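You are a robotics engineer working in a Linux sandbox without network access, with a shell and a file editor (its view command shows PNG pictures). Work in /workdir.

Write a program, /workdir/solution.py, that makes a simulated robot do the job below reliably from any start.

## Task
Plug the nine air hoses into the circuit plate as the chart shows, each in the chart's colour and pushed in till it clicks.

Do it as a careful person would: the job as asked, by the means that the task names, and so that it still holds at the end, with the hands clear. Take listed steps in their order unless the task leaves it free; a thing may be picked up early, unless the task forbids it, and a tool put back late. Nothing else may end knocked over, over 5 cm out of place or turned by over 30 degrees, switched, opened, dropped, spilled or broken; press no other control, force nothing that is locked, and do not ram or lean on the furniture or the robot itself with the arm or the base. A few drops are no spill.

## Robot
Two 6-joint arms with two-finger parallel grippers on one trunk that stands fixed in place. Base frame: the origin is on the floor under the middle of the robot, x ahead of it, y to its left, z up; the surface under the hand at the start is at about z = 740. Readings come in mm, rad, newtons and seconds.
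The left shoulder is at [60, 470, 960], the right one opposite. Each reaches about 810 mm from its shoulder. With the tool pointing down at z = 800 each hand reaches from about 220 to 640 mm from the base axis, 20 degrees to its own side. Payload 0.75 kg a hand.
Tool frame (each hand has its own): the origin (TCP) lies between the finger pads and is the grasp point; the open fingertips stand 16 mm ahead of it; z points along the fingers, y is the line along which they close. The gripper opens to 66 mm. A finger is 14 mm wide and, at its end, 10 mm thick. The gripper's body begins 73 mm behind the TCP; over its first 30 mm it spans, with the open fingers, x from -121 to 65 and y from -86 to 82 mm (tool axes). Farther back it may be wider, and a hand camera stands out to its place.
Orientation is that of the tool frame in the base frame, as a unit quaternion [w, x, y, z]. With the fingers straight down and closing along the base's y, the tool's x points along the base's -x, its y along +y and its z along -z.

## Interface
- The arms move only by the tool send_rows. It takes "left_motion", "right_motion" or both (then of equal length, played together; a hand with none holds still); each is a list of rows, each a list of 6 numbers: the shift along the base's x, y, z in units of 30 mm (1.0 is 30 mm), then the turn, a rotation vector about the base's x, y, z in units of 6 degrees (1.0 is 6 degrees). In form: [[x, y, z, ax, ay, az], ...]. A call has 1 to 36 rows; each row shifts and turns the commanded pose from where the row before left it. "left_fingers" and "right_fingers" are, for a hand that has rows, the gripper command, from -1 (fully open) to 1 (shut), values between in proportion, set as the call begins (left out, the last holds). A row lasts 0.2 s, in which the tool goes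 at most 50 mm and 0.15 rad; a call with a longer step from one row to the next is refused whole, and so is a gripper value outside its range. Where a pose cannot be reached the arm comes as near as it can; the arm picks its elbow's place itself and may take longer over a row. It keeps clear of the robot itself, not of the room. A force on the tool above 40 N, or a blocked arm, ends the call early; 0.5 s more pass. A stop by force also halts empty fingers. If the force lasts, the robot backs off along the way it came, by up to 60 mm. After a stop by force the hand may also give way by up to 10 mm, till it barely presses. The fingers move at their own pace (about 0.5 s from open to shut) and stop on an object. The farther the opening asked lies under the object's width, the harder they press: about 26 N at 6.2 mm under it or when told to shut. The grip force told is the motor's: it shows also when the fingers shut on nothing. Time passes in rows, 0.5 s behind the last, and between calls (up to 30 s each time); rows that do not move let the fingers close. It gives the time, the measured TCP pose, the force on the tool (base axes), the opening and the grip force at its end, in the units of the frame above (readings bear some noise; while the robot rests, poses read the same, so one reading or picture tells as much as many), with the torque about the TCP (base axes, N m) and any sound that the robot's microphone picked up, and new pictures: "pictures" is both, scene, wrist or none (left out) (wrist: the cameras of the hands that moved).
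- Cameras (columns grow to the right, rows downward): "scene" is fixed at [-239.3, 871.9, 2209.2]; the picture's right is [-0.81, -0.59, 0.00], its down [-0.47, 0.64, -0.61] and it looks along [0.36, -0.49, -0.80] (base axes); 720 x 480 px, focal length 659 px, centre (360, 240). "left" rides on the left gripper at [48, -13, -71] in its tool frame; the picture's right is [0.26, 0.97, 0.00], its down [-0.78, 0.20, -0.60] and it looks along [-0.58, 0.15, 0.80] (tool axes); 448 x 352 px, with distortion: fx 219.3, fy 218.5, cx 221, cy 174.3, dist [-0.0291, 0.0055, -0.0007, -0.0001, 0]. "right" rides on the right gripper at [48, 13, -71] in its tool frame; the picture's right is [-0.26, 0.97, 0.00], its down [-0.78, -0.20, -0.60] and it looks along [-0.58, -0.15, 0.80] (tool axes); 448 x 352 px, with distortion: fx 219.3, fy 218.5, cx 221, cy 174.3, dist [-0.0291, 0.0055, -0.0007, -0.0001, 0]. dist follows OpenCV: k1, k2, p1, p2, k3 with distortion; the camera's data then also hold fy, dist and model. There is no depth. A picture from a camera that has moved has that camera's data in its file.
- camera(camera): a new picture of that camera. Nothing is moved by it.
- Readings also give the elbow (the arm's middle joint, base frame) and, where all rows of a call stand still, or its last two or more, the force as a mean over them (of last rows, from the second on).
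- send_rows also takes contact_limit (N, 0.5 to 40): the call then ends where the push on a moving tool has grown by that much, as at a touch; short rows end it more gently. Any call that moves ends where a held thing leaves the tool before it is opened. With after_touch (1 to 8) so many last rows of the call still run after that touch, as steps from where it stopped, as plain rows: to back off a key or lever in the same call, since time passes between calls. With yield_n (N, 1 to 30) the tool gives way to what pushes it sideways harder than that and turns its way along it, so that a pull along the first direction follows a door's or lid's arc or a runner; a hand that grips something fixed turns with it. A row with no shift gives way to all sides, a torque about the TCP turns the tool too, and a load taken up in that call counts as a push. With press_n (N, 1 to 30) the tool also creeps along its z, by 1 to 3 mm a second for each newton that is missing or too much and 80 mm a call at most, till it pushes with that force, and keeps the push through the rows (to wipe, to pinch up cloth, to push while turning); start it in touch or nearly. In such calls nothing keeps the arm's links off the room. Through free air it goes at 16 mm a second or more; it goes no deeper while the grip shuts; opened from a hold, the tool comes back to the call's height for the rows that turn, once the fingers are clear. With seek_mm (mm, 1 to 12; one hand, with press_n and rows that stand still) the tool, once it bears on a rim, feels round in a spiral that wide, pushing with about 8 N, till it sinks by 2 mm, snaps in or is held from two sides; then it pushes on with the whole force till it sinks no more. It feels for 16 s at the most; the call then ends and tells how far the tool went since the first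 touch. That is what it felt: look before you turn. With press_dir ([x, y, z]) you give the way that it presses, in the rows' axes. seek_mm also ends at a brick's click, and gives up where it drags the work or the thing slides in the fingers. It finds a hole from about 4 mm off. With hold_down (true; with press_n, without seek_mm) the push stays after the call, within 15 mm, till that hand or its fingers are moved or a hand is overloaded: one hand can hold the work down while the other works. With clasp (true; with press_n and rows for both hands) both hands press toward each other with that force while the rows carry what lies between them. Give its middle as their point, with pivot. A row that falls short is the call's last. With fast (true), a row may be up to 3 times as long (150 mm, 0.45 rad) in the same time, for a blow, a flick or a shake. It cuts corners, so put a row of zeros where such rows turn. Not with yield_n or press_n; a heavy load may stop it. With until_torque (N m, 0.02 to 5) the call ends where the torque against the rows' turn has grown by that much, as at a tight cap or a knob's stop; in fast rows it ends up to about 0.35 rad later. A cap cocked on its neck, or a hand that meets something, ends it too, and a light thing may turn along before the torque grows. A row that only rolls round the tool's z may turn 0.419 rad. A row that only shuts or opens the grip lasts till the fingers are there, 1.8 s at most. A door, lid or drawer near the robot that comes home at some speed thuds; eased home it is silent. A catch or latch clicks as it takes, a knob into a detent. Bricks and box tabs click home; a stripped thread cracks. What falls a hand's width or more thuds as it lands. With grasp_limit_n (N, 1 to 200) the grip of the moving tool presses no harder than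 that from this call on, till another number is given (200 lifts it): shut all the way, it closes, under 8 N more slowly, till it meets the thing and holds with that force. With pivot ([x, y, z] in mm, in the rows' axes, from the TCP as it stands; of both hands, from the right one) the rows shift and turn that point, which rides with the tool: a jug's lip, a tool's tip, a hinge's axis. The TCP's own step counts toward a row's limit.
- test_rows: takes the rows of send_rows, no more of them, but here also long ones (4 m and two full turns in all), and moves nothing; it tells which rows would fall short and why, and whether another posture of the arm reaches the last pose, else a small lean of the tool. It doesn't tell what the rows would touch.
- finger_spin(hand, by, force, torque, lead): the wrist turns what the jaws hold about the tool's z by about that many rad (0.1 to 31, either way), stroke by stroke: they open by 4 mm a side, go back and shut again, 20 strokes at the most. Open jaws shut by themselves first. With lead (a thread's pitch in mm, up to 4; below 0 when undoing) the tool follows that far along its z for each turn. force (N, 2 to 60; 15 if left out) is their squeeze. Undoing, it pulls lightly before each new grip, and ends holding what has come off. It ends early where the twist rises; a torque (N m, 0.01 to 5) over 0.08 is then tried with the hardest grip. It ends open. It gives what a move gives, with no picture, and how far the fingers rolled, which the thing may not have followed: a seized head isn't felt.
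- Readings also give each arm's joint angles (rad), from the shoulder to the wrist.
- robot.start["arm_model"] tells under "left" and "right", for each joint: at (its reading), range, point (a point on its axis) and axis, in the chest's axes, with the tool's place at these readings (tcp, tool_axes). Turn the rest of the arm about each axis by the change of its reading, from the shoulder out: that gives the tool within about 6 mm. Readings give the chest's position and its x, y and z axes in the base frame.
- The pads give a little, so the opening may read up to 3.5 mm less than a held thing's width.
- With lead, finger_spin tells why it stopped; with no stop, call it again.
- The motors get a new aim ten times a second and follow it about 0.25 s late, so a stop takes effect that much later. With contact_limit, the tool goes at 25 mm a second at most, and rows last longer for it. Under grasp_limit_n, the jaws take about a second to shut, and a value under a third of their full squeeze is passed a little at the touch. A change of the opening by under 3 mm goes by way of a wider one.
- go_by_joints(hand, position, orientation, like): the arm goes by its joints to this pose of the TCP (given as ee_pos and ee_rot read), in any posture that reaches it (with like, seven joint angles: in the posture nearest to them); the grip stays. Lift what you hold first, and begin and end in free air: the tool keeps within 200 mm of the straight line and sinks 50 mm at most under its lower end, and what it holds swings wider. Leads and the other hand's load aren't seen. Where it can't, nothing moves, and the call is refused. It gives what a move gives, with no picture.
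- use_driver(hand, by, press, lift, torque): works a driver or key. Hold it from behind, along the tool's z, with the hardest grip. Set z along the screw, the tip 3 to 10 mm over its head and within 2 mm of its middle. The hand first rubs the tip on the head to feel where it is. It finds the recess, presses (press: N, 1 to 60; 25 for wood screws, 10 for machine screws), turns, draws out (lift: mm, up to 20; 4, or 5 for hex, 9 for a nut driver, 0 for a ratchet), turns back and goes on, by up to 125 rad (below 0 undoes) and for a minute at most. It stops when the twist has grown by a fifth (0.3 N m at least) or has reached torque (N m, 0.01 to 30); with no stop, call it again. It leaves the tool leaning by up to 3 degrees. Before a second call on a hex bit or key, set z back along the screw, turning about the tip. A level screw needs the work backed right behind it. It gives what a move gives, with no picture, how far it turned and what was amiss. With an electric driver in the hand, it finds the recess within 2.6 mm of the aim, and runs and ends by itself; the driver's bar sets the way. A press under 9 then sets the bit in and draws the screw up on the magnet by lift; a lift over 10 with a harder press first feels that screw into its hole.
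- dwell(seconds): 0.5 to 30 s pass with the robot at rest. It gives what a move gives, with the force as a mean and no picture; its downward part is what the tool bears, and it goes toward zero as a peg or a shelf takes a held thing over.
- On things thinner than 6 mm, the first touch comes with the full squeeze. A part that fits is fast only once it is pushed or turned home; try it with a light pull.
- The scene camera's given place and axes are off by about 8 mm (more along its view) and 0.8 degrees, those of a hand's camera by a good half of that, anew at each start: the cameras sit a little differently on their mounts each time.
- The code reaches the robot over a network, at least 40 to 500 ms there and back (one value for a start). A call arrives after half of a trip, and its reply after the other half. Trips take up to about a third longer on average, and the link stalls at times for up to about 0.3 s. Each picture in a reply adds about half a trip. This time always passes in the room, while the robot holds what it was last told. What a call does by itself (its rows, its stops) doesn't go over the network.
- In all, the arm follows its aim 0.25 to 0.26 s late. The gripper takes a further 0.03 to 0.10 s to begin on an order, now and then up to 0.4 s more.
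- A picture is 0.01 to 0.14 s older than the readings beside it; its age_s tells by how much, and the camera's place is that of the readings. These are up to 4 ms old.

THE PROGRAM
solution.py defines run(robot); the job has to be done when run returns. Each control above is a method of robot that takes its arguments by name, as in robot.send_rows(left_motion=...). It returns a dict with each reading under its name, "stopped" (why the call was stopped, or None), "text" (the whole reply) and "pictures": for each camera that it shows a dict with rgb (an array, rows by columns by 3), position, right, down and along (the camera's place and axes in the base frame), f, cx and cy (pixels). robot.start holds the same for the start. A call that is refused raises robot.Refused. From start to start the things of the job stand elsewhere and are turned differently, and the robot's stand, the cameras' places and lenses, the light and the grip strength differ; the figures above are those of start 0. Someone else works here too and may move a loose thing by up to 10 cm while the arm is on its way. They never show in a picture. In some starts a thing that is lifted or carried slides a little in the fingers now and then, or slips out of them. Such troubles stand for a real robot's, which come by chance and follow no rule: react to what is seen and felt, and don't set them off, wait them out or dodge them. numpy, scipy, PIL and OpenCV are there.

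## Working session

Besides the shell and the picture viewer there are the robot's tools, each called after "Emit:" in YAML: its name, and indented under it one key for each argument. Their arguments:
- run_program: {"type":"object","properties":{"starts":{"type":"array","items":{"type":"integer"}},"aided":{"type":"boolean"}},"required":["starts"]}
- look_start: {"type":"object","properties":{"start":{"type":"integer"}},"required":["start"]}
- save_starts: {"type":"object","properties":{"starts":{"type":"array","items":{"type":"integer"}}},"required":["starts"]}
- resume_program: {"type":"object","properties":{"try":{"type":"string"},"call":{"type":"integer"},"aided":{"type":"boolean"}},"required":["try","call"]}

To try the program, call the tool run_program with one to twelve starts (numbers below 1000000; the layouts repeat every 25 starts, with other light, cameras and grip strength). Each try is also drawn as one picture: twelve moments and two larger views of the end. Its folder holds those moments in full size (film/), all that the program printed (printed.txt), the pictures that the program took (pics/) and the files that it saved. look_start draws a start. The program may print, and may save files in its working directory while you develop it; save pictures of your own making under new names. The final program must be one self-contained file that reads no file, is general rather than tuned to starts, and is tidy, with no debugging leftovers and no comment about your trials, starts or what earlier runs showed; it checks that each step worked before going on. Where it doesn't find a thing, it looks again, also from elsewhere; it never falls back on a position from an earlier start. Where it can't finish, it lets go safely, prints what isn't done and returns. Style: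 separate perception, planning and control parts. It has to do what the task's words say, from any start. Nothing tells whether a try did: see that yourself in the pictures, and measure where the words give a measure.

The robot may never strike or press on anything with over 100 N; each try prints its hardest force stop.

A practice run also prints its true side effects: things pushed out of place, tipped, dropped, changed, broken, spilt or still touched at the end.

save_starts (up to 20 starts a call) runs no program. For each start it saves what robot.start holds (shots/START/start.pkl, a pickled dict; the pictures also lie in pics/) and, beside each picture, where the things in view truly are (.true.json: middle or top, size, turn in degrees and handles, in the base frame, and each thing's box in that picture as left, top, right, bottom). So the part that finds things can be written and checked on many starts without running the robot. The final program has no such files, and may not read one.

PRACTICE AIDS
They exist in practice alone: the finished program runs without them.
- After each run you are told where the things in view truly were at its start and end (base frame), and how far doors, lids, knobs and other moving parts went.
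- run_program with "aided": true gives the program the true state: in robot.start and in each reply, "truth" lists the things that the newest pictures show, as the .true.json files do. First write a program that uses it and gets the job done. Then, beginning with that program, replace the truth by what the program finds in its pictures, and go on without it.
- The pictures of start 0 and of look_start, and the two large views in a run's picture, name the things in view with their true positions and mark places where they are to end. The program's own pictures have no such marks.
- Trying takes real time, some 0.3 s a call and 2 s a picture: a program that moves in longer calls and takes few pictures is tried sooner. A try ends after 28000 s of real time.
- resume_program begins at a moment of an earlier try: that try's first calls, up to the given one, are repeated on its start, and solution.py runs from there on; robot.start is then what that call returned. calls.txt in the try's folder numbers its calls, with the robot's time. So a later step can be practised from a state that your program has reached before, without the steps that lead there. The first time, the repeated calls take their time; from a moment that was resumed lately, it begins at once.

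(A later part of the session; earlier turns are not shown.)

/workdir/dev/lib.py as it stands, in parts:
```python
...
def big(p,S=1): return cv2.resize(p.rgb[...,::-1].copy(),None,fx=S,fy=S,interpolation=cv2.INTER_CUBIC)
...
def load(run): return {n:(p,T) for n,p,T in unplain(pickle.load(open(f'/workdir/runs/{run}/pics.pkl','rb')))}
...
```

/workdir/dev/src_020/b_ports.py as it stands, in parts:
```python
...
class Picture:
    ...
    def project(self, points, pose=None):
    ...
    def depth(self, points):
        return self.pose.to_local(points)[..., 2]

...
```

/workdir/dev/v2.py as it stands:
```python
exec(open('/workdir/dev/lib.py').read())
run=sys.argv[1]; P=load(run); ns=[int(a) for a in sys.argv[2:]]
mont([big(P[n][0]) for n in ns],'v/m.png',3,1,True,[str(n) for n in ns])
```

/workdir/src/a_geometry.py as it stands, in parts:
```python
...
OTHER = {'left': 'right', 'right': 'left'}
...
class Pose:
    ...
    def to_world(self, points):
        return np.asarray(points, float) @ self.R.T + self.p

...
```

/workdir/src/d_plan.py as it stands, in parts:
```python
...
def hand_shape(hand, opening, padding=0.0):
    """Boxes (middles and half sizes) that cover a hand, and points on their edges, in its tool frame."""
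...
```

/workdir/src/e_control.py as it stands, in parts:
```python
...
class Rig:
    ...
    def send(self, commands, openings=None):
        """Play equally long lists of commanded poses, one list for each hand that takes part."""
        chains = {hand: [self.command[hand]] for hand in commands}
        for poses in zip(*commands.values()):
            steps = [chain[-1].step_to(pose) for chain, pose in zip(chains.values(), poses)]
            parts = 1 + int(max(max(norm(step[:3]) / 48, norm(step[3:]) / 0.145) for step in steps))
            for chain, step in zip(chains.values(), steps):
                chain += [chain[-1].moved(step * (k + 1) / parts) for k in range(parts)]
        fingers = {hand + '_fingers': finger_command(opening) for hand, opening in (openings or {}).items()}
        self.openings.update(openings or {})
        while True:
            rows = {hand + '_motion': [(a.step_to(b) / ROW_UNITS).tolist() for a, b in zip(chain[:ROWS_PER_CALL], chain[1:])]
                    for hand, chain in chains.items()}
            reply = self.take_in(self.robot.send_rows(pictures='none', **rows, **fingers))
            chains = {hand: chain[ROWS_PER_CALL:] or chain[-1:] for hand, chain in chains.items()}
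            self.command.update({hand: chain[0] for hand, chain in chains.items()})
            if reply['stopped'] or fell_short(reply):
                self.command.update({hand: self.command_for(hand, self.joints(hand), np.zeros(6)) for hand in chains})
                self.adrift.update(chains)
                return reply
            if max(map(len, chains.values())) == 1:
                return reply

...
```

View /workdir/v/m.png

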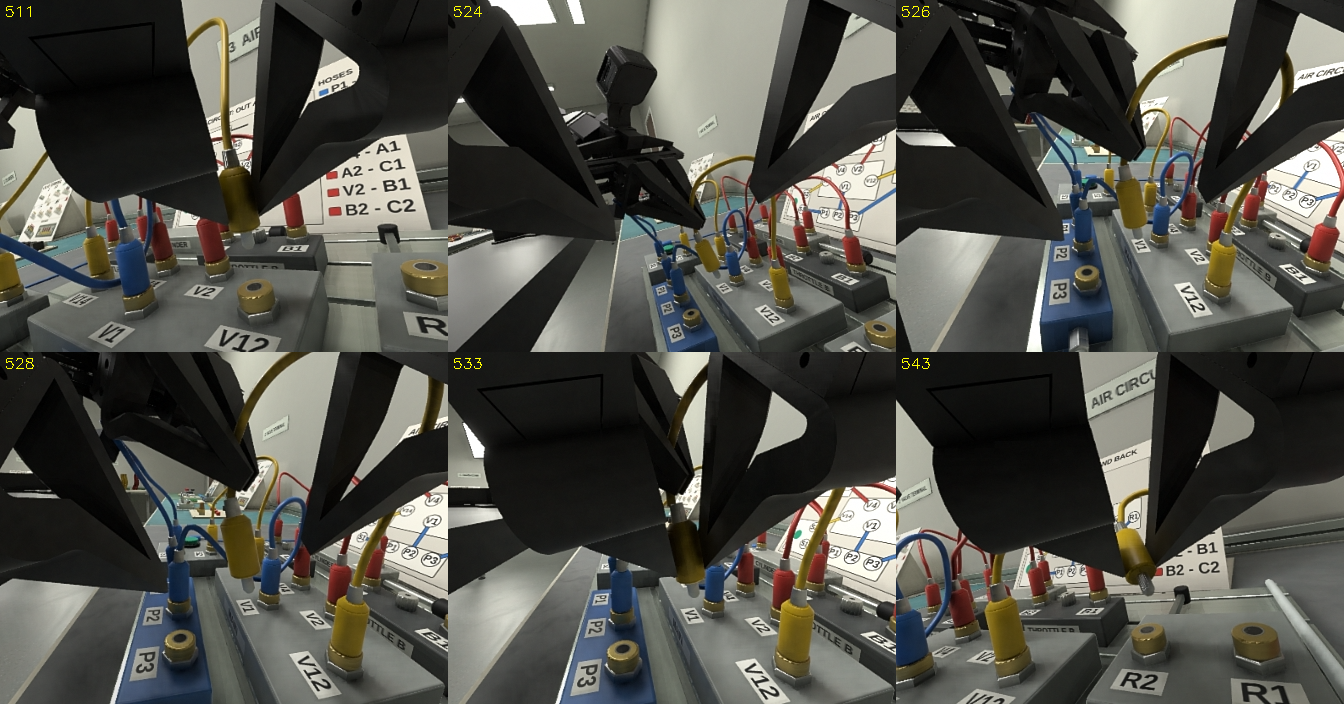

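```bash
cd /workdir; export OMP_NUM_THREADS=1 OPENBLAS_NUM_THREADS=1; cat > dev/t40.py <<'EOF'
exec(open('/workdir/dev/lib.py').read())
run=sys.argv[1]; Pi=load(run); ims=[]
def drawhand(im,p,h,T,opening,S):
    mid,half,_=hand_shape(h,opening)
    for m,hf in zip(mid,half):
        c=np.array(list(itertools.product((-1,1),repeat=3)))
        W=T.to_world(m+hf*c)
        if (p.depth(W)<20).any(): continue
        uv=(p.project(W)+.5)*S
        for i in range(8):
            for j in range(i):
                if np.sum(c[i]!=c[j])==1: cv2.line(im,tuple(int(v) for v in uv[i]),tuple(int(v) for v in uv[j]),(0,255,0),1)
for n in sys.argv[2:]:
    p,T=Pi[int(n)]; S=3
    im=big(p,S); im=(255*(im/255.)**0.5).astype(np.uint8); im2=im.copy(); h=OTHER[p.hand]; drawhand(im2,p,h,T[h],3.0,S)
    ims+= [im[:900,100:900],im2[:900,100:900]]
cv2.imwrite('v/m.png',np.hstack(ims))
EOF
python3 dev/t40.py 023_start57 524
```

```text
(no output)
```

View /workdir/v/m.png

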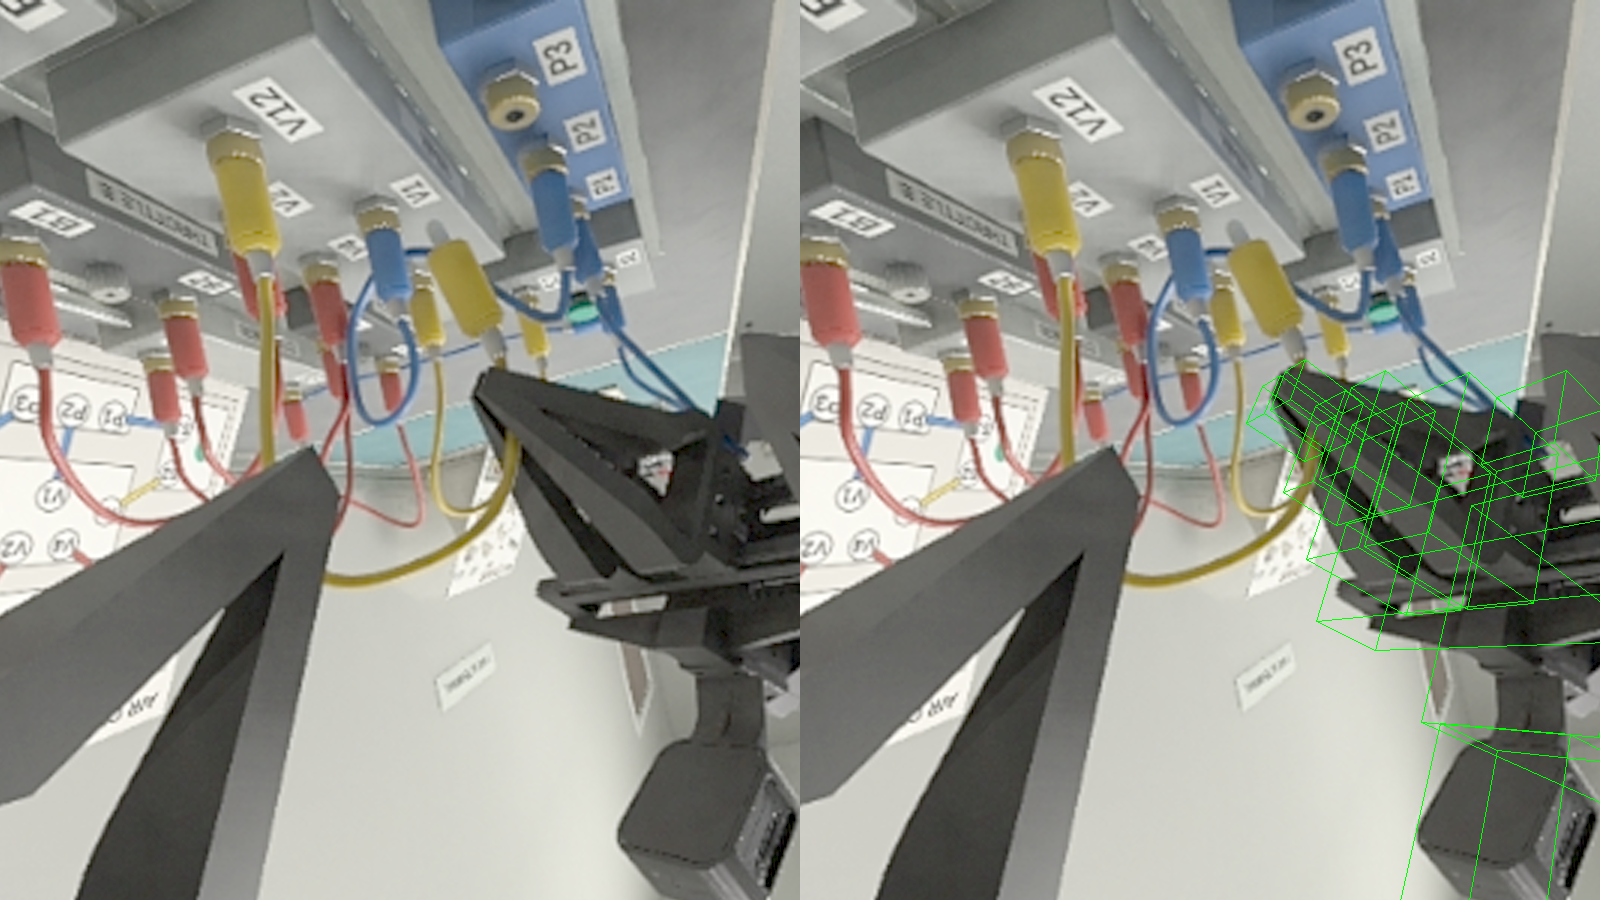

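```bash
cd /workdir; f(){ sed -n $2p runs/023_start$1/log.txt | sed -e "s/{'hardest press[^}]*}//" -e 's/send_rows //' | cut -c1-${3:-175}; echo; }; f 57 731,752; f 58 1233,1290 230
```

```text
426 t=929.6 right n=4 p=[339.7, -126.9, 821.4] F=[1.0, 2.1, -2.9] w=12.7   
   # >> let_go right
427 t=931.6 right n=3 p=[339.7, -127.0, 821.4] F=[0.0, 1.1, -2.9] w=26.6 {'right_fingers': 0.21212121212121215}  
428 t=934.3 right n=7 p=[311.4, -167.3, 856.3] F=[2.7, 3.6, -6.4] w=26.6   
429 t=938.3 right n=13 p=[380.0, -321.1, 1033.2] F=[0.5, 0.5, -3.7] w=26.6   
   # CHECKPOINT 429 429
   # >> hand_over
430 t=942.7 left n=12 p=[248.8, -171.2, 891.9] F=[1.2, -1.1, 3.6] w=2.5   
431 t=947.1 right n=15 p=[205.1, -248.2, 917.4] F=[2.2, 0.6, 1.3] w=66.2 {'right_fingers': -1.0}  
432 camera {'camera': 'right'}
   # hanging [ 240.7 -183.8  860.1] ax[ 0.26  0.51 -0.82] q0.71 ang 162.1
   # TROUBLE Setback: the right arm cannot reach [ 216. -222.  862.]
   # >> regroup
433 dwell t=951.1  {'seconds': 1.0}  
434 t=953.0 right n=3 p=[204.8, -248.6, 916.5] F=[0.6, 0.0, 0.9] w=66.2 {'right_fingers': -1.0}  
435 t=956.7 right n=13 p=[186.0, -290.1, 917.1] F=[-0.3, -0.2, 1.0] w=66.2  stopped in row 13 (right hand): the force on the tool passed its limit at 40 N (the readings are fr
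436 t=960.2 right n=11 p=[202.5, -246.4, 917.8] F=[-0.6, -2.4, 0.5] w=66.2   {'the right upper arm leant on something, up to 12 N': '', 'hardest press of base, trunk or arm so
   # TROUBLE Setback: a move has failed: stopped in row 13 (right hand): the force on the tool passed its limit at 40 N (the readings are from after the stop); the commanded p
   # CHECKPOINT 436 436
   # >> hand_over
437 t=963.4 left n=6 p=[284.5, -207.2, 876.2] F=[-5.7, 10.9, 0.6] w=2.5   
438 t=967.5 right n=11 p=[235.1, -278.8, 899.7] F=[-0.6, 2.5, 0.7] w=66.2 {'right_fingers': -1.0}  

708 t=1651.0 right n=4 p=[384.3, -163.3, 809.9] F=[-1.1, -0.4, 0.2] w=12.3   
   # >> let_go right
709 t=1653.0 right n=3 p=[385.1, -163.7, 810.6] F=[1.5, -0.9, -0.4] w=26.4 {'right_fingers': 0.21212121212121215}  
710 t=1655.6 right n=7 p=[347.9, -196.0, 844.6] F=[3.3, 2.4, -6.3] w=26.4   
711 t=1659.5 right n=13 p=[431.3, -337.9, 1028.8] F=[-5.9, -1.4, -3.7] w=26.4   
   # CHECKPOINT 711 711
   # >> hand_over
712 t=1664.3 left n=13 p=[297.1, -157.7, 905.8] F=[-0.5, 1.2, 1.4] w=2.7   
713 t=1668.2 right n=13 p=[239.3, -233.8, 910.8] F=[3.9, 3.0, -2.0] w=66.2 {'right_fingers': -1.0}  
714 camera {'camera': 'right'}
   # hanging [ 313.7 -200.3  815.4] ax[ 0.73  0.03 -0.68] q0.54 ang 133.2
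715 t=1672.4 right n=36 p=[216.3, -281.2, 829.1] F=[-2.0, -2.9, 0.4] w=66.2   {'right hand out of reach, approached as far as the arm can': "row 8 (row 8: the arm would meet the robot's body; short by 3.0 mm and 0.017 rad)"}
716 t=1676.7 right n=12 p=[239.4, -233.4, 910.5] F=[4.3, 3.8, -1.6] w=66.2   
   # TROUBLE Setback: a move has failed: the way is out of reach
   # >> regroup
717 dwell t=1678.9  {'seconds': 1.0}  
718 t=1680.8 right n=3 p=[239.2, -233.7, 910.3] F=[3.2, 2.5, -2.6] w=66.2 {'right_fingers': -1.0}  
719 t=1685.3 right n=15 p=[211.4, -276.0, 940.6] F=[-1.8, 0.6, -3.3] w=66.2   
720 t=1689.2 right n=13 p=[431.2, -337.8, 1027.1] F=[-6.2, -2.3, -2.6] w=66.2   
721 go_by_joints t=1690.7 right n=0 p=[431.5, -337.0, 1026.9] F=[5.7, 2.1, 1.8] w=66.2 {'hand': 'right', 'position': [431.00341928782325, -336.5547192058347, 1036.859014281773], 'orientation': [0.10706403656138695, -0.159629644731
   # CHECKPOINT 721 721
   # >> hand_over
722 t=1693.2 left n=4 p=[295.1, -157.4, 901.0] F=[2.8, -5.5, -4.9] w=2.7   
723 t=1697.0 right n=13 p=[240.8, -233.9, 910.4] F=[3.4, 2.6, -1.3] w=66.2 {'right_fingers': -1.0}  
724 camera {'camera': 'right'}
   # hanging [ 311.1 -204.5  818.3] ax[ 0.73 -0.23 -0.64] q0.56 ang 131.4
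725 t=1701.7 right n=13 p=[254.3, -229.6, 860.6] F=[0.3, -2.5, 4.1] w=66.2   {'right hand out of reach, approached as far as the arm can': "row 9 (row 9: the arm would meet the robot's body; short by 12.0 mm and 0.105 rad)"}
726 t=1705.6 right n=10 p=[241.6, -230.4, 911.8] F=[0.9, -0.1, -4.3] w=66.2   
   # TROUBLE Setback: a move has failed: the way is out of reach
   # >> regroup
727 dwell t=1707.9  {'seconds': 1.0}  
728 t=1709.7 right n=3 p=[242.5, -230.1, 912.6] F=[-0.5, -0.3, -3.2] w=66.2 {'right_fingers': -1.0}  
729 t=1714.5 right n=15 p=[215.9, -267.7, 947.5] F=[-0.1, -0.6, 0.7] w=66.2   
730 t=1718.4 right n=13 p=[431.8, -333.5, 1028.3] F=[-4.7, -1.6, -2.2] w=66.2   
731 go_by_joints t=1719.8 right n=0 p=[430.3, -337.0, 1025.5] F=[6.0, 2.4, 0.9] w=66.2 {'hand': 'right', 'position': [428.63549170892446, -338.2355199676804, 1033.831256467717], 'orientation': [0.09960483197837447, -0.160829099256
   # CHECKPOINT 731 731
   # >> hand_over
732 t=1722.3 left n=4 p=[296.2, -157.0, 904.1] F=[-2.1, 3.1, 1.8] w=2.7   
733 t=1726.7 right n=13 p=[240.1, -233.9, 909.2] F=[4.0, 3.3, -0.5] w=66.2 {'right_fingers': -1.0}  
734 camera {'camera': 'right'}
   # hanging [ 313.1 -135.5  818. ] ax[ 0.45  0.44 -0.78] q0.56 ang 150.2
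   # TROUBLE Setback: the right arm cannot reach [ 284. -171.  818.]
   # >> regroup
735 dwell t=1730.6  {'seconds': 1.0}  
736 t=1732.5 right n=3 p=[239.4, -234.5, 908.8] F=[2.1, 3.1, -1.0] w=66.2 {'right_fingers': -1.0}  
737 t=1736.5 right n=14 p=[213.6, -274.7, 942.5] F=[1.1, 3.2, -0.4] w=66.2   
738 t=1742.2 right n=22 p=[431.6, -336.0, 1028.1] F=[-6.2, -1.6, -2.0] w=66.2   
   # CHECKPOINT 738 738
   # >> hand_over
739 t=1744.7 left n=4 p=[295.8, -156.3, 901.9] F=[0.9, -3.4, -5.6] w=2.7   
740 t=1748.6 right n=13 p=[240.5, -234.2, 910.1] F=[4.6, 3.4, -1.5] w=66.2 {'right_fingers': -1.0}  
741 camera {'camera': 'right'}
   # hanging [ 310.9 -204.8  818.4] ax[ 0.72 -0.25 -0.64] q0.56 ang 131.5
742 t=1753.0 right n=13 p=[255.1, -229.6, 861.3] F=[0.7, -2.5, 3.7] w=66.2   {'right hand out of reach, approached as far as the arm can': "row 9 (row 9: the arm would meet the robot's body; short by 12.0 mm and 0.105 rad)"}
743 t=1756.9 right n=10 p=[240.6, -231.2, 909.4] F=[0.5, 0.1, -5.4] w=66.2   
   # TROUBLE Setback: a move has failed: the way is out of reach
   # >> regroup
744 dwell t=1759.1  {'seconds': 1.0}  
```

```bash
cd /workdir; f(){ sed -n $2p runs/023_start$1/log.txt | sed -e "s/{'hardest press[^}]*}//" -e 's/send_rows //' | cut -c1-${3:-175}; echo; }; f 60 1142,1175 200; f 75 775,815 200
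```

```text
668 t=1393.1 right n=2 p=[328.9, -156.1, 818.2] F=[-8.6, -8.1, 9.4] w=12.5   
   # >> let_go right
669 t=1395.0 right n=3 p=[329.8, -157.1, 817.4] F=[-2.0, -2.0, 2.6] w=26.5 {'right_fingers': 0.21212121212121215}  
670 t=1397.5 right n=7 p=[296.7, -194.9, 845.6] F=[3.4, 1.7, -6.5] w=26.5   
671 t=1401.4 right n=13 p=[385.5, -329.9, 1035.0] F=[-3.5, -2.3, -2.6] w=26.5   
   # CHECKPOINT 671 671
   # >> hand_over
672 t=1406.4 left n=15 p=[244.7, -212.2, 895.4] F=[-3.0, 8.8, 2.4] w=2.7   
673 t=1410.6 right n=16 p=[205.9, -278.2, 919.8] F=[2.0, 3.3, 1.7] w=65.8 {'right_fingers': -1.0}  {'right hand out of reach, approached as far as the arm can': "row 15 (row 15: the arm would meet the
674 t=1413.6 right n=24 p=[241.1, -284.0, 938.9] F=[-2.2, -2.3, -2.0] w=65.8   {'right hand out of reach, approached as far as the arm can': "row 6 (row 6: the arm can't take that pose from this postu
675 go_by_joints t=1416.0 right n=0 p=[295.2, -290.3, 975.3] F=[-2.9, -2.8, -2.8] w=65.8 {'hand': 'right', 'position': [298.57619571658586, -288.16039908929804, 981.6030047810045], 'orientation': [0.4
676 t=1420.0 right n=15 p=[388.2, -325.2, 1044.8] F=[-5.3, -1.0, -2.7] w=65.8   
   # TROUBLE Setback: a move has failed: the way is out of reach
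   # >> regroup
677 dwell t=1422.1  {'seconds': 1.0}  
   # CHECKPOINT 677 677
   # >> hand_over
678 t=1424.8 left n=6 p=[272.5, -162.5, 896.6] F=[5.0, -9.1, -0.4] w=2.7   
679 t=1428.8 right n=12 p=[223.7, -225.4, 922.0] F=[1.3, 3.0, -0.5] w=65.8 {'right_fingers': -1.0}  
680 camera {'camera': 'right'}
   # hanging [ 277.8 -160.4  854.3] ax[ 0.21  0.05 -0.98] q0.85 ang 167.7
681 t=1433.0 right n=8 p=[246.1, -177.4, 875.6] F=[-0.9, -3.0, 3.6] w=65.8   
682 camera {'camera': 'right'}
   # hanging [ 281.7 -162.3  856.8] ax[ 0.12 -0.1  -0.99] q1.00 ang 173.3
683 t=1436.7 right n=6 p=[274.7, -157.0, 869.4] F=[-1.8, -1.2, -4.8] w=65.8   
684 camera {'camera': 'right'}
   # hanging [ 281.7 -162.7  857.6] ax[ 0.13 -0.09 -0.99] q0.96 ang 172.5
   # >> settle right
685 t=1439.7 right n=3 p=[274.8, -157.6, 871.5] F=[0.9, 1.7, 2.4] w=65.8   
686 t=1441.1 right n=2 p=[272.2, -159.2, 869.4] F=[0.7, 1.2, 1.5] w=65.8   
   # left [ 0.41 -0.48 -1.17 -0.04  0.43 -0.31]
   # >> close right
687 t=1443.2 right n=3 p=[271.6, -159.8, 868.1] F=[0.6, 0.4, 1.4] w=12.6 {'right_fingers': 1.0}  
688 camera {'camera': 'right'}

445 t=795.0 right n=4 p=[290.7, -77.1, 814.5] F=[0.0, -1.3, 2.1] w=12.7   
   # >> let_go right
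446 t=796.4 right n=3 p=[290.2, -77.1, 814.4] F=[-1.1, -0.3, -0.7] w=26.8 {'right_fingers': 0.21212121212121215}  
447 t=798.4 right n=7 p=[283.8, -125.7, 847.1] F=[2.7, 4.4, -5.4] w=26.8   
448 t=802.9 right n=19 p=[330.5, -326.6, 1032.9] F=[0.6, 0.7, -4.0] w=26.8   
   # CHECKPOINT 448 448
   # >> hand_over
449 t=807.1 left n=13 p=[215.3, -64.4, 894.3] F=[1.2, 0.7, 1.1] w=2.7   
450 t=810.6 right n=14 p=[182.5, -155.4, 914.9] F=[0.9, 1.3, 4.0] w=65.5 {'right_fingers': -1.0}  
451 camera {'camera': 'right'}
   # hanging [213.7 -83.9 855.8] ax[ 0.29  0.41 -0.86] q0.92 ang 161.3
452 t=813.6 right n=10 p=[190.2, -133.5, 877.3] F=[0.0, -3.0, 5.1] w=65.5   {'right hand out of reach, approached as far as the arm can': "row 7 (row 7: the arm would meet the robot's body; short by 4
453 t=815.9 right n=8 p=[183.4, -152.1, 914.9] F=[-0.4, -0.2, -6.3] w=65.5   
   # TROUBLE Setback: a move has failed: the way is out of reach
   # >> regroup
454 dwell t=817.5  {'seconds': 1.0}  
455 t=818.6 right n=3 p=[183.7, -151.6, 915.9] F=[-0.3, 1.6, -5.2] w=65.5 {'right_fingers': -1.0}  
456 t=821.1 right n=9 p=[167.6, -197.6, 950.2] F=[2.0, 5.8, 0.6] w=65.5   
457 t=825.1 right n=16 p=[332.9, -327.0, 1033.8] F=[-5.1, -1.0, -2.9] w=65.5   
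458 go_by_joints t=826.0 right n=0 p=[332.6, -327.2, 1034.8] F=[-3.7, -2.4, -4.0] w=65.5 {'hand': 'right', 'position': [336.16906673859637, -326.7442001744903, 1041.0794408595093], 'orientation': [0.1
   # CHECKPOINT 458 458
   # >> hand_over
459 t=830.6 left n=13 p=[296.9, -144.7, 896.2] F=[-4.2, 6.9, 2.1] w=2.7   
460 t=834.0 right n=13 p=[243.3, -224.0, 916.6] F=[3.8, 2.0, -0.2] w=65.5 {'right_fingers': -1.0}  
461 camera {'camera': 'right'}
   # hanging [ 300.3 -153.8  852.6] ax[ 0.22 -0.01 -0.98] q0.96 ang 167.3
462 t=837.0 right n=8 p=[273.4, -181.4, 871.5] F=[-0.5, -3.6, 3.5] w=65.5   
463 camera {'camera': 'right'}
   # hanging [ 297.6 -155.8  854.6] ax[ 0.12 -0.14 -0.98] q0.90 ang 173.1
464 t=842.1 right n=5 p=[293.6, -159.0, 865.1] F=[-3.8, -3.2, -0.4] w=65.5   
465 camera {'camera': 'right'}
   # hanging [ 298.2 -156.3  854.3] ax[ 0.08 -0.17 -0.98] q0.88 ang 175.2
   # >> settle right
466 t=843.2 right n=2 p=[292.8, -159.8, 861.5] F=[-0.8, 0.2, -5.0] w=65.5   
467 t=844.5 right n=2 p=[293.3, -160.1, 863.0] F=[-0.2, -0.3, -5.2] w=65.5   
   # left [-0.31  0.92  0.78 -0.17 -0.27  0.2 ]
   # >> close right
468 t=846.4 right n=3 p=[293.1, -160.0, 863.2] F=[-0.2, 0.7, -1.0] w=12.7 {'right_fingers': 1.0}  
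469 camera {'camera': 'right'}
   # expected [0.5 0.4 9.5] ax[ 0.81 -0.    0.59] q0.88 ang 53.6 got [-0.8 -1.3 12.1] ax[0.82 0.02 0.57] q0.71 ang 55.6
   # CHECKPOINT 469 469
```

```bash
cd /workdir; export OMP_NUM_THREADS=1 OPENBLAS_NUM_THREADS=1; sed -n 1130,1232p runs/023_start58/log.txt | grep -E "#|camera" | cut -c1-150; python3 dev/v2.py 023_start58 $(grep -E "^[0-9]+ camera" runs/023_start58/log.txt | awk '$1>672 && $1<735 {print $1}' | tail -9)
```

```text
   # >> begin blue ('P3', 'R1')
   # CHECKPOINT 650 650
   # >> find_hose
652 camera {'camera': 'left'}
   # [690.5 322.1 746. ] ax[ 0.99 -0.04 -0.16] q0.94 ang 99.1 left 54.0 False
   # >> pick left
654 camera {'camera': 'left'}
656 camera {'camera': 'left'}
   # >> settle left
   # left [ 0.92 -0.49  1.39  0.67 -0.87  0.8 ]
   # >> settle left
   # left [-1.73  0.82 -1.56  0.23  0.13  0.39]
   # >> close left
662 camera {'camera': 'left'}
   # expected [-2.8 -1.  12.1] ax[ 0.81 -0.01  0.59] q1.00 ang 53.8 got [-3.2  0.2 13.1] ax[0.81 0.01 0.59] q0.94 ang 54.0
   # CHECKPOINT 664 664
   # >> hand_over
667 camera {'camera': 'right'}
   # hanging [429.4 118.4 978. ] ax[ 0.01  0.04 -1.  ] q0.90 ang 179.4
669 camera {'camera': 'right'}
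   # hanging [429.8 118.1 978.3] ax[-0.02  0.03 -1.  ] q0.98 ang -178.6
671 camera {'camera': 'right'}
   # hanging [429.1 117.2 978.4] ax[-0.04 -0.01 -1.  ] q0.98 ang -177.5
   # >> settle right
   # left [-0.99 -0.16 -0.33 -0.47  0.21 -0.19]
   # >> close right
674 camera {'camera': 'right'}
   # expected [2.5 1.1 9.6] ax[ 0.82 -0.    0.58] q0.98 ang 54.6 got [2.2 0.3 9.6] ax[0.82 0.02 0.57] q0.71 ang 55.5
   # CHECKPOINT 675 675
   # >> pass_on left
   # >> let_go left
   # CHECKPOINT 679 679
   # >> hand_over
682 camera {'camera': 'left'}
   # hanging [ 432.1 -116.2 1001.4] ax[-0.32 -0.44 -0.84] q0.90 ang -159.3
684 camera {'camera': 'left'}
   # hanging [ 433.4 -120.   999.4] ax[-0.39 -0.36 -0.85] q0.94 ang -155.2
686 camera {'camera': 'left'}
   # hanging [ 433.7 -119.6  999.5] ax[-0.42 -0.32 -0.85] q0.92 ang -153.9
   # >> settle left
   # left [-0.45  0.37 -2.89  0.32  0.31  0.22]
   # >> close left
   # expected [36.4 -0.7 30.4] ax[ 0.81 -0.    0.58] q0.00 ang 54.4 got [35.2  0.3 29.4] ax[ 0.81 -0.    0.58] q0.00 ang 54.3
   # CHECKPOINT 691 691
   # >> bring_first right ('P3', 'R1')
   # >> plug_in
695 camera {'camera': 'right'}
   # held [2.6 0.7 9.1] ax[0.83 0.01 0.56] q0.67 ang 56.0 port True [ 0.08 -0.33 -0.18]
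   # above [ 0.35 -0.56  3.75] for [0. 0. 0.]
   # landing [ 0.47 -0.95 -1.12]
   # push 5 [ 1.45  0.31 -0.66]
   # push 8 [ 2.33  0.8  -0.71]
   # above [-1.82  0.96  3.82] for [-1.   0.5  0. ]
   # landing [-1.17  0.   -1.94]
   # push 5 [-0.63 -0.67 -4.85]
   # push 8 [-0.68 -0.74 -7.47]
   # push 11 [-0.39 -0.53 -9.45]
   # SEATED P3 right 1 [-1.17  0.   -1.94] [-0.64 -0.15 -9.45]
```

View /workdir/v/m.png

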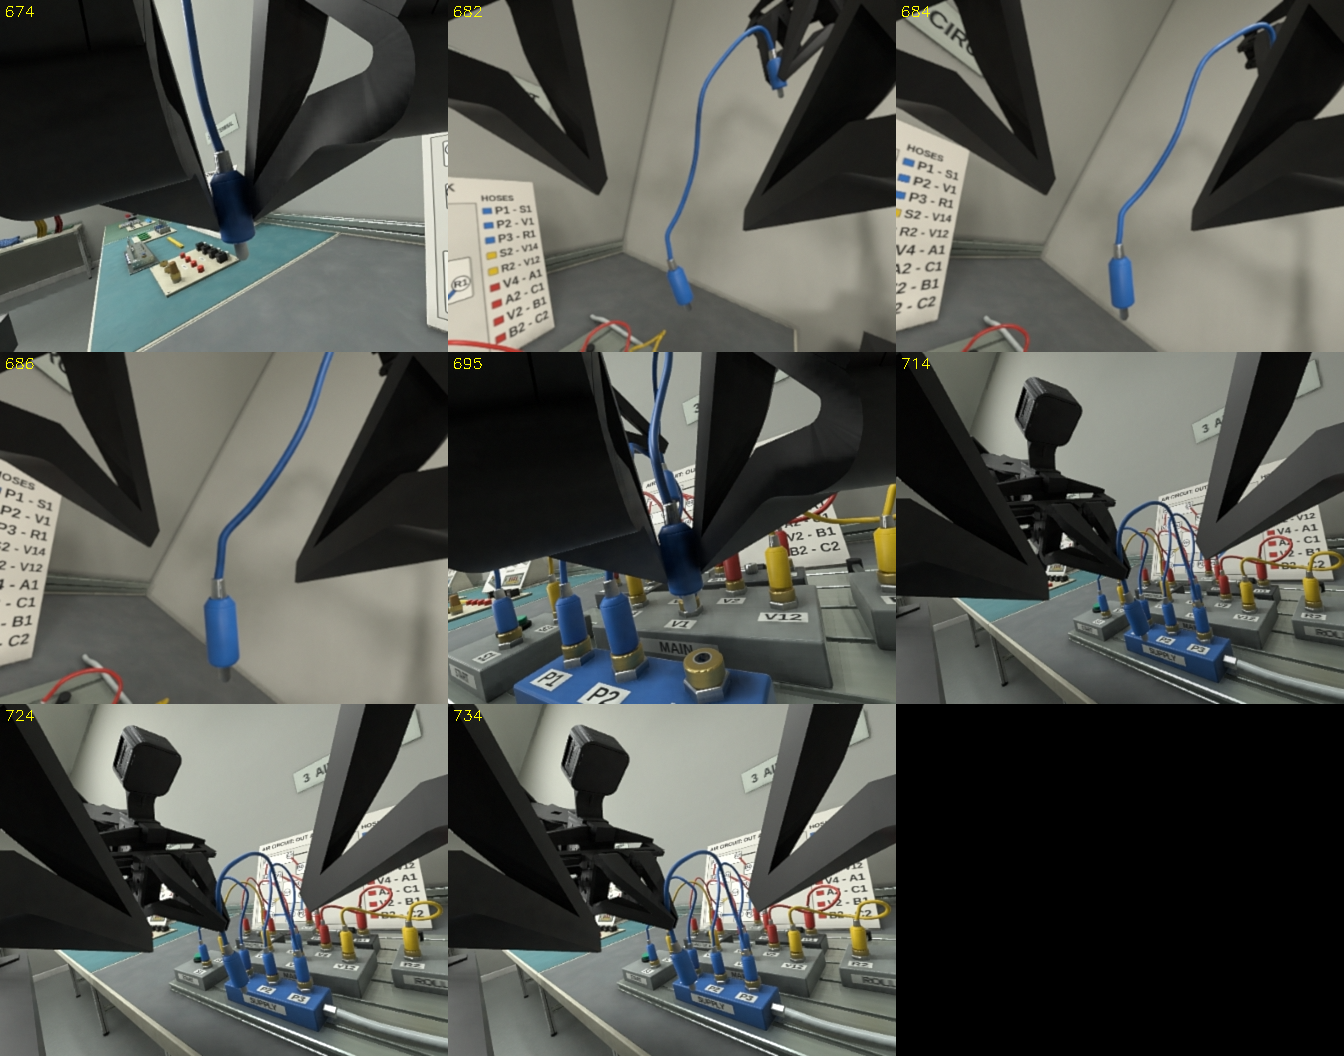

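```bash
cd /workdir; f(){ sed -n $2p runs/023_start$1/log.txt | sed -e "s/{'hardest press[^}]*}//" -e 's/send_rows //' | grep -E "${4:-.}" | cut -c1-${3:-175}; echo; }; f 58 500,660 150 "#|camera" | grep -v "push\|settle\|# left"; f 75 380,433 150 "#|camera"| grep -v "push\|settle\|# left"
```

```text
   # >> plug_in
296 camera {'camera': 'left'}
   # held [ 2.9  0.2 10.8] ax[ 0.82 -0.02  0.57] q0.92 ang 55.4 port True [-0.3   0.03 -0.62]
   # above [-0.7  -0.15  4.27] for [0. 0. 0.]
   # landing [-1.48 -0.32 -2.65]
   # SEATED A1 left 0 [-1.48 -0.32 -2.65] [ -1.46  -0.6  -10.29]
   # >> let_go left
   # CHECKPOINT 306 306
   # >> bring_second right V4
   # >> plug_in
309 camera {'camera': 'right'}
   # held [2.6 1.1 7.9] ax[0.95 0.02 0.32] q0.67 ang 71.2 port True [-0.08 -0.17 -0.24]
   # TROUBLE Setback: the plug has shifted in the fingers
   # >> regroup
312 camera {'camera': 'right'}
   # CHECKPOINT 312 312
   # >> hand_over
   # >> close left
   # expected [33.1 -0.2 28.3] ax[0.81 0.   0.58] q0.00 ang 54.2 got [32.4  0.  27.9] ax[0.81 0.   0.58] q0.00 ang 54.2
   # CHECKPOINT 318 318
   # >> let_go right
   # CHECKPOINT 321 321
   # >> hand_over
324 camera {'camera': 'right'}
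   # hanging [473.8   1.7 850.1] ax[-0.25 -0.11 -0.96] q0.98 ang -165.5
326 camera {'camera': 'right'}
   # hanging [470.6  -4.6 853.7] ax[-0.24 -0.12 -0.96] q0.88 ang -166.1
328 camera {'camera': 'right'}
   # hanging [469.6  -6.3 855.4] ax[-0.24 -0.06 -0.97] q0.88 ang -166.4
   # >> close right
332 camera {'camera': 'right'}
   # expected [ 2.2 -5.4  9.4] ax[0.8 0.  0.6] q0.88 ang 53.4 got [ 1.  -0.2  8.3] ax[0.8  0.02 0.6 ] q0.62 ang 53.3
   # CHECKPOINT 332 332
   # >> let_go left
   # CHECKPOINT 335 335
   # >> bring_second right V4
   # >> plug_in
338 camera {'camera': 'right'}
   # held [1.5 1.  8.8] ax[0.79 0.03 0.61] q0.69 ang 52.5 port True [ 0.17 -0.45 -0.85]
   # above [-0.05 -0.89  3.39] for [0. 0. 0.]
   # landing [-0.3   0.13 -1.56]
   # above [ 1.58 -0.02  6.35] for [ 1.5 -0.   0. ]
   # landing [ 1.56  0.44 -1.15]
   # above [-2.28  1.57  5.33] for [-2. -0.  0.]
   # landing [-2.36  0.62 -1.56]
373 camera {'camera': 'right'}
   # held [1.4 0.6 7.5] ax[0.78 0.03 0.62] q0.77 ang 51.6 port True [-0.07 -0.29 -0.86]
   # above [-0.64 -0.73  4.05] for [-0.  -1.5  0. ]
   # landing [-0.06  0.07 -0.55]
   # SEATED V4 right 3 [-0.06  0.07 -0.55] [-1.08  0.   -8.64]
   # >> let_go right
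   # >> begin yellow ('S2', 'V14')

   # >> plug_in
224 camera {'camera': 'left'}
   # held [1.1 0.3 9.4] ax[0.82 0.   0.57] q0.81 ang 55.0 port True [-0.03 -0.05 -0.02]
   # above [-0.67 -0.55  4.44] for [0. 0. 0.]
   # landing [-0.73  0.08 -1.77]
   # SEATED A1 left 0 [-0.73  0.08 -1.77] [-0.52  0.17 -9.13]
   # >> let_go left
   # CHECKPOINT 234 234
   # >> bring_second right V4
   # >> plug_in
237 camera {'camera': 'right'}
   # held [-3.7 -1.2 15.5] ax[0.81 0.02 0.58] q0.42 ang 54.4 port True [-0.33 -0.31  0.21]
   # TROUBLE Setback: the plug has shifted in the fingers
   # >> regroup
240 camera {'camera': 'right'}
   # CHECKPOINT 240 240
   # >> bring_second right V4
   # >> plug_in
243 camera {'camera': 'right'}
   # held [-2.9 -1.3 15.3] ax[0.81 0.03 0.58] q0.52 ang 54.6 port True [-0.51 -0.6  -0.52]
   # above [0.52 0.45 1.82] for [0. 0. 0.]
   # landing [ 0.84 -0.09 -1.9 ]
   # SEATED V4 right 0 [ 0.84 -0.09 -1.9 ] [ 1.04 -0.19 -9.34]
```

```bash
cd /workdir; f(){ sed -n $2p runs/023_start$1/log.txt | sed -e "s/{'hardest press[^}]*}//" -e 's/send_rows //' | grep -E "${4:-.}" | cut -c1-${3:-175}; echo; }; f 75 815,1135 150 "#|camera" | grep -v "settle\|# left"
```

```text
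   # CHECKPOINT 469 469
   # >> let_go left
   # CHECKPOINT 472 472
   # >> bring_second right V1
   # >> plug_in
475 camera {'camera': 'right'}
   # held [ 0.4 -0.8 10.6] ax[0.83 0.03 0.56] q0.69 ang 55.7 port True [-0.03 -0.13 -0.25]
   # above [0.16 0.08 4.89] for [0. 0. 0.]
   # landing [ 0.04  0.23 -1.74]
   # push 5 [-0.13  0.29 -3.71]
   # push 8 [ 0.05  0.64 -5.99]
   # push 11 [ 0.4   1.42 -6.61]
   # push 13 [ 0.87  2.32 -7.13]
   # push 15 [ 1.27  3.51 -7.69]
   # push 17 [ 1.75  4.58 -7.9 ]
   # push 17 [ 2.12  5.48 -8.2 ]
   # above [-0.59  0.35  4.48] for [-1.5 -0.   0. ]
   # landing [-1.82 -0.99 -1.44]
   # push 5 [ 0.27 -1.86 -1.7 ]
   # push 8 [ 1.18 -0.21 -2.04]
   # above [2.94 1.37 4.34] for [ 2. -0.  0.]
   # landing [ 1.15  0.78 -1.74]
   # push 5 [ 0.14  1.88 -1.92]
   # push 8 [ 1.11  4.01 -3.27]
   # push 11 [ 1.66  5.24 -5.53]
   # push 13 [ 2.23  5.39 -7.  ]
   # push 15 [ 2.47  5.81 -7.22]
   # push 17 [ 2.8   6.91 -7.84]
509 camera {'camera': 'right'}
   # held [-2.  -1.2  8.5] ax[0.93 0.02 0.36] q0.77 ang 69.2 port True [ 0.18 -0.15 -0.02]
   # TROUBLE Setback: the plug has shifted in the fingers
   # >> regroup
512 camera {'camera': 'right'}
   # CHECKPOINT 512 512
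   # >> hand_over
   # >> close left
   # expected [32.4 -0.4 27.2] ax[ 0.81 -0.01  0.59] q0.00 ang 54.0 got [32.1 -0.  27.4] ax[ 0.81 -0.    0.59] q0.00 ang 53.9
   # CHECKPOINT 517 517
   # >> let_go right
   # CHECKPOINT 520 520
   # >> hand_over
523 camera {'camera': 'right'}
   # hanging [ 297.2 -151.4  851.7] ax[-0.04 -0.12 -0.99] q0.83 ang -177.9
525 camera {'camera': 'right'}
   # hanging [ 295.6 -153.   853.6] ax[ 0.   -0.06 -1.  ] q0.96 ang 179.9
527 camera {'camera': 'right'}
   # hanging [ 294.7 -153.7  854.9] ax[ 0.03 -0.06 -1.  ] q0.94 ang 178.2
   # >> close right
531 camera {'camera': 'right'}
   # expected [ 1.9 -0.1  9.5] ax[ 0.81 -0.    0.58] q0.94 ang 54.4 got [ 1.1 -0.9  8.8] ax[0.8  0.05 0.6 ] q0.73 ang 53.1
   # CHECKPOINT 531 531
   # >> let_go left
   # CHECKPOINT 534 534
   # >> bring_second right V1
   # >> plug_in
537 camera {'camera': 'right'}
   # held [ 1.4 -0.7  9.6] ax[0.83 0.03 0.56] q0.60 ang 56.0 port True [-0.05 -0.18 -0.34]
   # above [-0.6  -0.67  4.64] for [0. 0. 0.]
   # landing [-1.27  0.64 -2.37]
   # push 5 [-1.32 -0.96 -4.16]
   # push 8 [-0.88 -0.6  -6.16]
   # push 11 [-0.9  -0.16 -6.91]
   # push 13 [-0.65  0.28 -7.24]
   # push 15 [-0.17  1.31 -7.92]
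   # push 17 [ 0.02  1.77 -8.03]
   # push 17 [ 0.15  2.02 -8.19]
   # above [ 1.5  -0.09  4.68] for [ 1. -0.  0.]
   # landing [ 1.16  0.69 -1.56]
   # push 5 [-0.14  1.15 -4.04]
   # push 8 [ 0.09  1.89 -6.02]
   # push 11 [ 0.3   2.06 -7.07]
   # push 13 [ 0.52  2.42 -7.24]
   # push 15 [ 0.94  3.07 -7.68]
   # push 17 [ 1.14  3.46 -8.04]
   # push 17 [ 1.23  3.73 -8.08]
   # above [ 0.41 -0.06  3.97] for [ 0. -1.  0.]
   # landing [-0.3  -0.26 -1.55]
   # push 5 [ 0.52  0.16 -1.92]
   # push 8 [ 0.52  2.69 -3.87]
   # push 11 [ 0.34  3.03 -6.65]
   # push 13 [ 1.03  2.79 -7.63]
   # push 15 [ 1.19  3.3  -7.77]
   # push 17 [ 1.44  3.54 -8.07]
   # push 17 [ 1.35  4.07 -8.1 ]
580 camera {'camera': 'right'}
   # held [-1.1 -1.1  8. ] ax[0.87 0.01 0.48] q0.75 ang 61.0 port True [ 0.06 -0.05 -0.  ]
   # above [ 1.04 -1.    2.25] for [ 2. -1.  0.]
   # landing [ 1.73 -0.07 -0.63]
   # push 5 [ 0.85  1.5  -2.63]
   # push 8 [ 0.84  1.59 -4.23]
   # push 11 [ 1.08  1.68 -5.09]
   # push 13 [ 1.34  2.22 -5.43]
   # push 15 [ 1.43  2.35 -5.9 ]
   # push 17 [ 1.43  2.41 -6.04]
   # push 17 [ 1.59  2.67 -6.18]
   # above [-2.01 -0.94  4.11] for [-2.5 -1.   0. ]
   # landing [-1.58 -0.91  0.64]
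   # push 5 [ 0.89 -1.19  0.3 ]
   # push 8 [ 0.83  1.97 -1.91]
   # push 11 [ 1.23  2.09 -4.7 ]
   # push 13 [ 1.32  2.44 -5.74]
   # push 15 [ 1.51  2.81 -6.  ]
   # push 17 [ 1.76  3.37 -6.6 ]
   # push 17 [ 2.13  3.91 -6.8 ]
   # above [-3.33  0.1   2.8 ] for [-3.5  0.5  0. ]
   # landing [-3.2   0.16  0.05]
   # push 5 [-1.07 -2.07 -0.12]
   # push 8 [-0.04 -0.4  -0.66]
615 camera {'camera': 'right'}
   # held [-1.8 -1.   7.1] ax[0.94 0.01 0.35] q0.77 ang 69.6 port True [ 0.18 -0.12  0.03]
   # TROUBLE Setback: the plug has shifted in the fingers
   # >> regroup
618 camera {'camera': 'right'}
   # CHECKPOINT 618 618
   # >> hand_over
   # >> close left
   # expected [32.5 -0.9 28.8] ax[ 0.81 -0.01  0.59] q0.00 ang 53.6 got [32.3 -1.3 29. ] ax[ 0.81 -0.01  0.59] q0.00 ang 53.8
   # CHECKPOINT 624 624
   # >> let_go right
   # CHECKPOINT 627 627
   # >> hand_over
630 camera {'camera': 'right'}
   # hanging [ 298.1 -152.3  848.4] ax[-0.05 -0.17 -0.98] q0.96 ang -176.8
632 camera {'camera': 'right'}
   # hanging [ 296.6 -154.   850.8] ax[-0.03 -0.08 -1.  ] q0.85 ang -178.4
634 camera {'camera': 'right'}
   # hanging [ 296.2 -155.3  851.8] ax[ 0.04 -0.09 -1.  ] q0.83 ang 177.6
   # >> close right
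638 camera {'camera': 'right'}
   # expected [ 0.7 -0.8  9.3] ax[ 0.81 -0.01  0.59] q0.83 ang 54.0 got [ 0.1 -1.3  9.5] ax[0.83 0.04 0.56] q0.71 ang 56.0
   # CHECKPOINT 638 638
   # >> let_go left
   # CHECKPOINT 641 641
   # >> bring_second right V1
   # >> plug_in
644 camera {'camera': 'right'}
   # held [ 0.6 -0.9  9.5] ax[0.83 0.03 0.56] q0.65 ang 56.2 port True [ 0.04 -0.08 -0.07]
   # above [-0.58  0.95  3.13] for [0. 0. 0.]
   # landing [-0.52  1.01 -1.52]
   # push 5 [-1.   -0.05 -3.13]
   # push 8 [-0.84 -0.   -5.04]
   # push 11 [-0.7  -0.04 -9.14]
   # SEATED V1 right 0 [-0.52  1.01 -1.52] [-0.36  0.61 -9.14]
   # >> let_go right
```

```bash
cd /workdir; export OMP_NUM_THREADS=1 OPENBLAS_NUM_THREADS=1; sed -n 820,860p runs/023_start75/log.txt | sed -e "s/{'hardest press[^}]*}//" -e 's/send_rows //' | cut -c1-150; python3 dev/v2.py 023_start75 475 509 537 580 615 644
```

```text
   # CHECKPOINT 472 472
   # >> bring_second right V1
473 t=859.8 right n=9 p=[354.5, -77.6, 876.7] F=[-4.8, -3.3, 2.5] w=12.7   
   # >> plug_in
474 t=861.9 right n=6 p=[355.5, -78.1, 842.3] F=[0.7, 2.4, 3.2] w=12.7   
475 camera {'camera': 'right'}
   # held [ 0.4 -0.8 10.6] ax[0.83 0.03 0.56] q0.69 ang 55.7 port True [-0.03 -0.13 -0.25]
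476 t=864.1 right n=3 p=[355.7, -77.6, 832.1] F=[-4.3, -2.8, 3.5] w=12.7   
477 t=865.4 right n=2 p=[356.6, -76.9, 828.3] F=[-3.8, -3.7, 3.9] w=12.7   
   # above [0.16 0.08 4.89] for [0. 0. 0.]
478 t=866.9 right n=3 p=[356.5, -76.9, 821.7] F=[-3.9, -3.5, 4.6] w=12.7   
   # landing [ 0.04  0.23 -1.74]
479 t=868.4 right n=3 p=[356.6, -76.9, 819.7] F=[-5.0, -5.1, 9.6] w=12.7   
   # push 5 [-0.13  0.29 -3.71]
480 t=869.6 right n=2 p=[356.8, -76.7, 817.4] F=[-5.9, -6.9, 15.3] w=12.7   
   # push 8 [ 0.05  0.64 -5.99]
481 t=871.0 right n=2 p=[357.2, -76.3, 816.7] F=[-6.0, -8.4, 20.2] w=12.7   
   # push 11 [ 0.4   1.42 -6.61]
482 t=873.5 right n=8 p=[357.7, -75.7, 816.1] F=[-7.4, -8.3, 20.1] w=12.7   
   # push 13 [ 0.87  2.32 -7.13]
483 t=876.1 right n=8 p=[358.2, -74.8, 815.5] F=[-7.0, -8.4, 23.8] w=12.7   
   # push 15 [ 1.27  3.51 -7.69]
484 t=878.5 right n=8 p=[358.7, -74.1, 815.2] F=[-5.3, -6.6, 23.8] w=12.7   
   # push 17 [ 1.75  4.58 -7.9 ]
485 t=880.8 right n=7 p=[359.0, -73.5, 814.8] F=[-4.2, -7.4, 23.4] w=12.7   
   # push 17 [ 2.12  5.48 -8.2 ]
486 t=883.1 right n=7 p=[359.1, -73.8, 822.9] F=[4.0, 3.8, -5.4] w=12.6   
487 t=884.5 right n=3 p=[359.5, -72.2, 832.5] F=[1.5, 2.5, -5.0] w=12.6   
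488 t=886.0 right n=3 p=[357.5, -80.5, 832.5] F=[4.6, 4.0, -6.3] w=12.6   
489 t=887.5 right n=3 p=[355.3, -79.7, 827.8] F=[-2.9, -3.6, 2.6] w=12.6   
490 t=888.8 right n=2 p=[356.0, -77.4, 827.9] F=[-4.0, -3.8, 2.7] w=12.6   
   # above [-0.59  0.35  4.48] for [-1.5 -0.   0. ]
491 t=890.3 right n=3 p=[356.8, -79.2, 822.0] F=[0.4, 1.1, 4.1] w=12.6   
   # landing [-1.82 -0.99 -1.44]
492 t=891.5 right n=2 p=[357.0, -79.1, 821.7] F=[-4.5, -5.9, 12.4] w=12.6   
   # push 5 [ 0.27 -1.86 -1.7 ]
493 t=894.8 right n=8 p=[358.0, -77.8, 821.3] F=[-3.6, -4.3, 13.2] w=12.6   
   # push 8 [ 1.18 -0.21 -2.04]
494 t=896.9 right n=6 p=[357.9, -77.7, 828.4] F=[2.8, 2.8, -4.8] w=12.6   
495 t=898.1 right n=2 p=[357.2, -75.6, 832.6] F=[0.7, -0.5, -5.0] w=12.6   
496 t=899.6 right n=3 p=[358.1, -74.2, 830.2] F=[-0.8, -1.4, 3.3] w=12.6   
```

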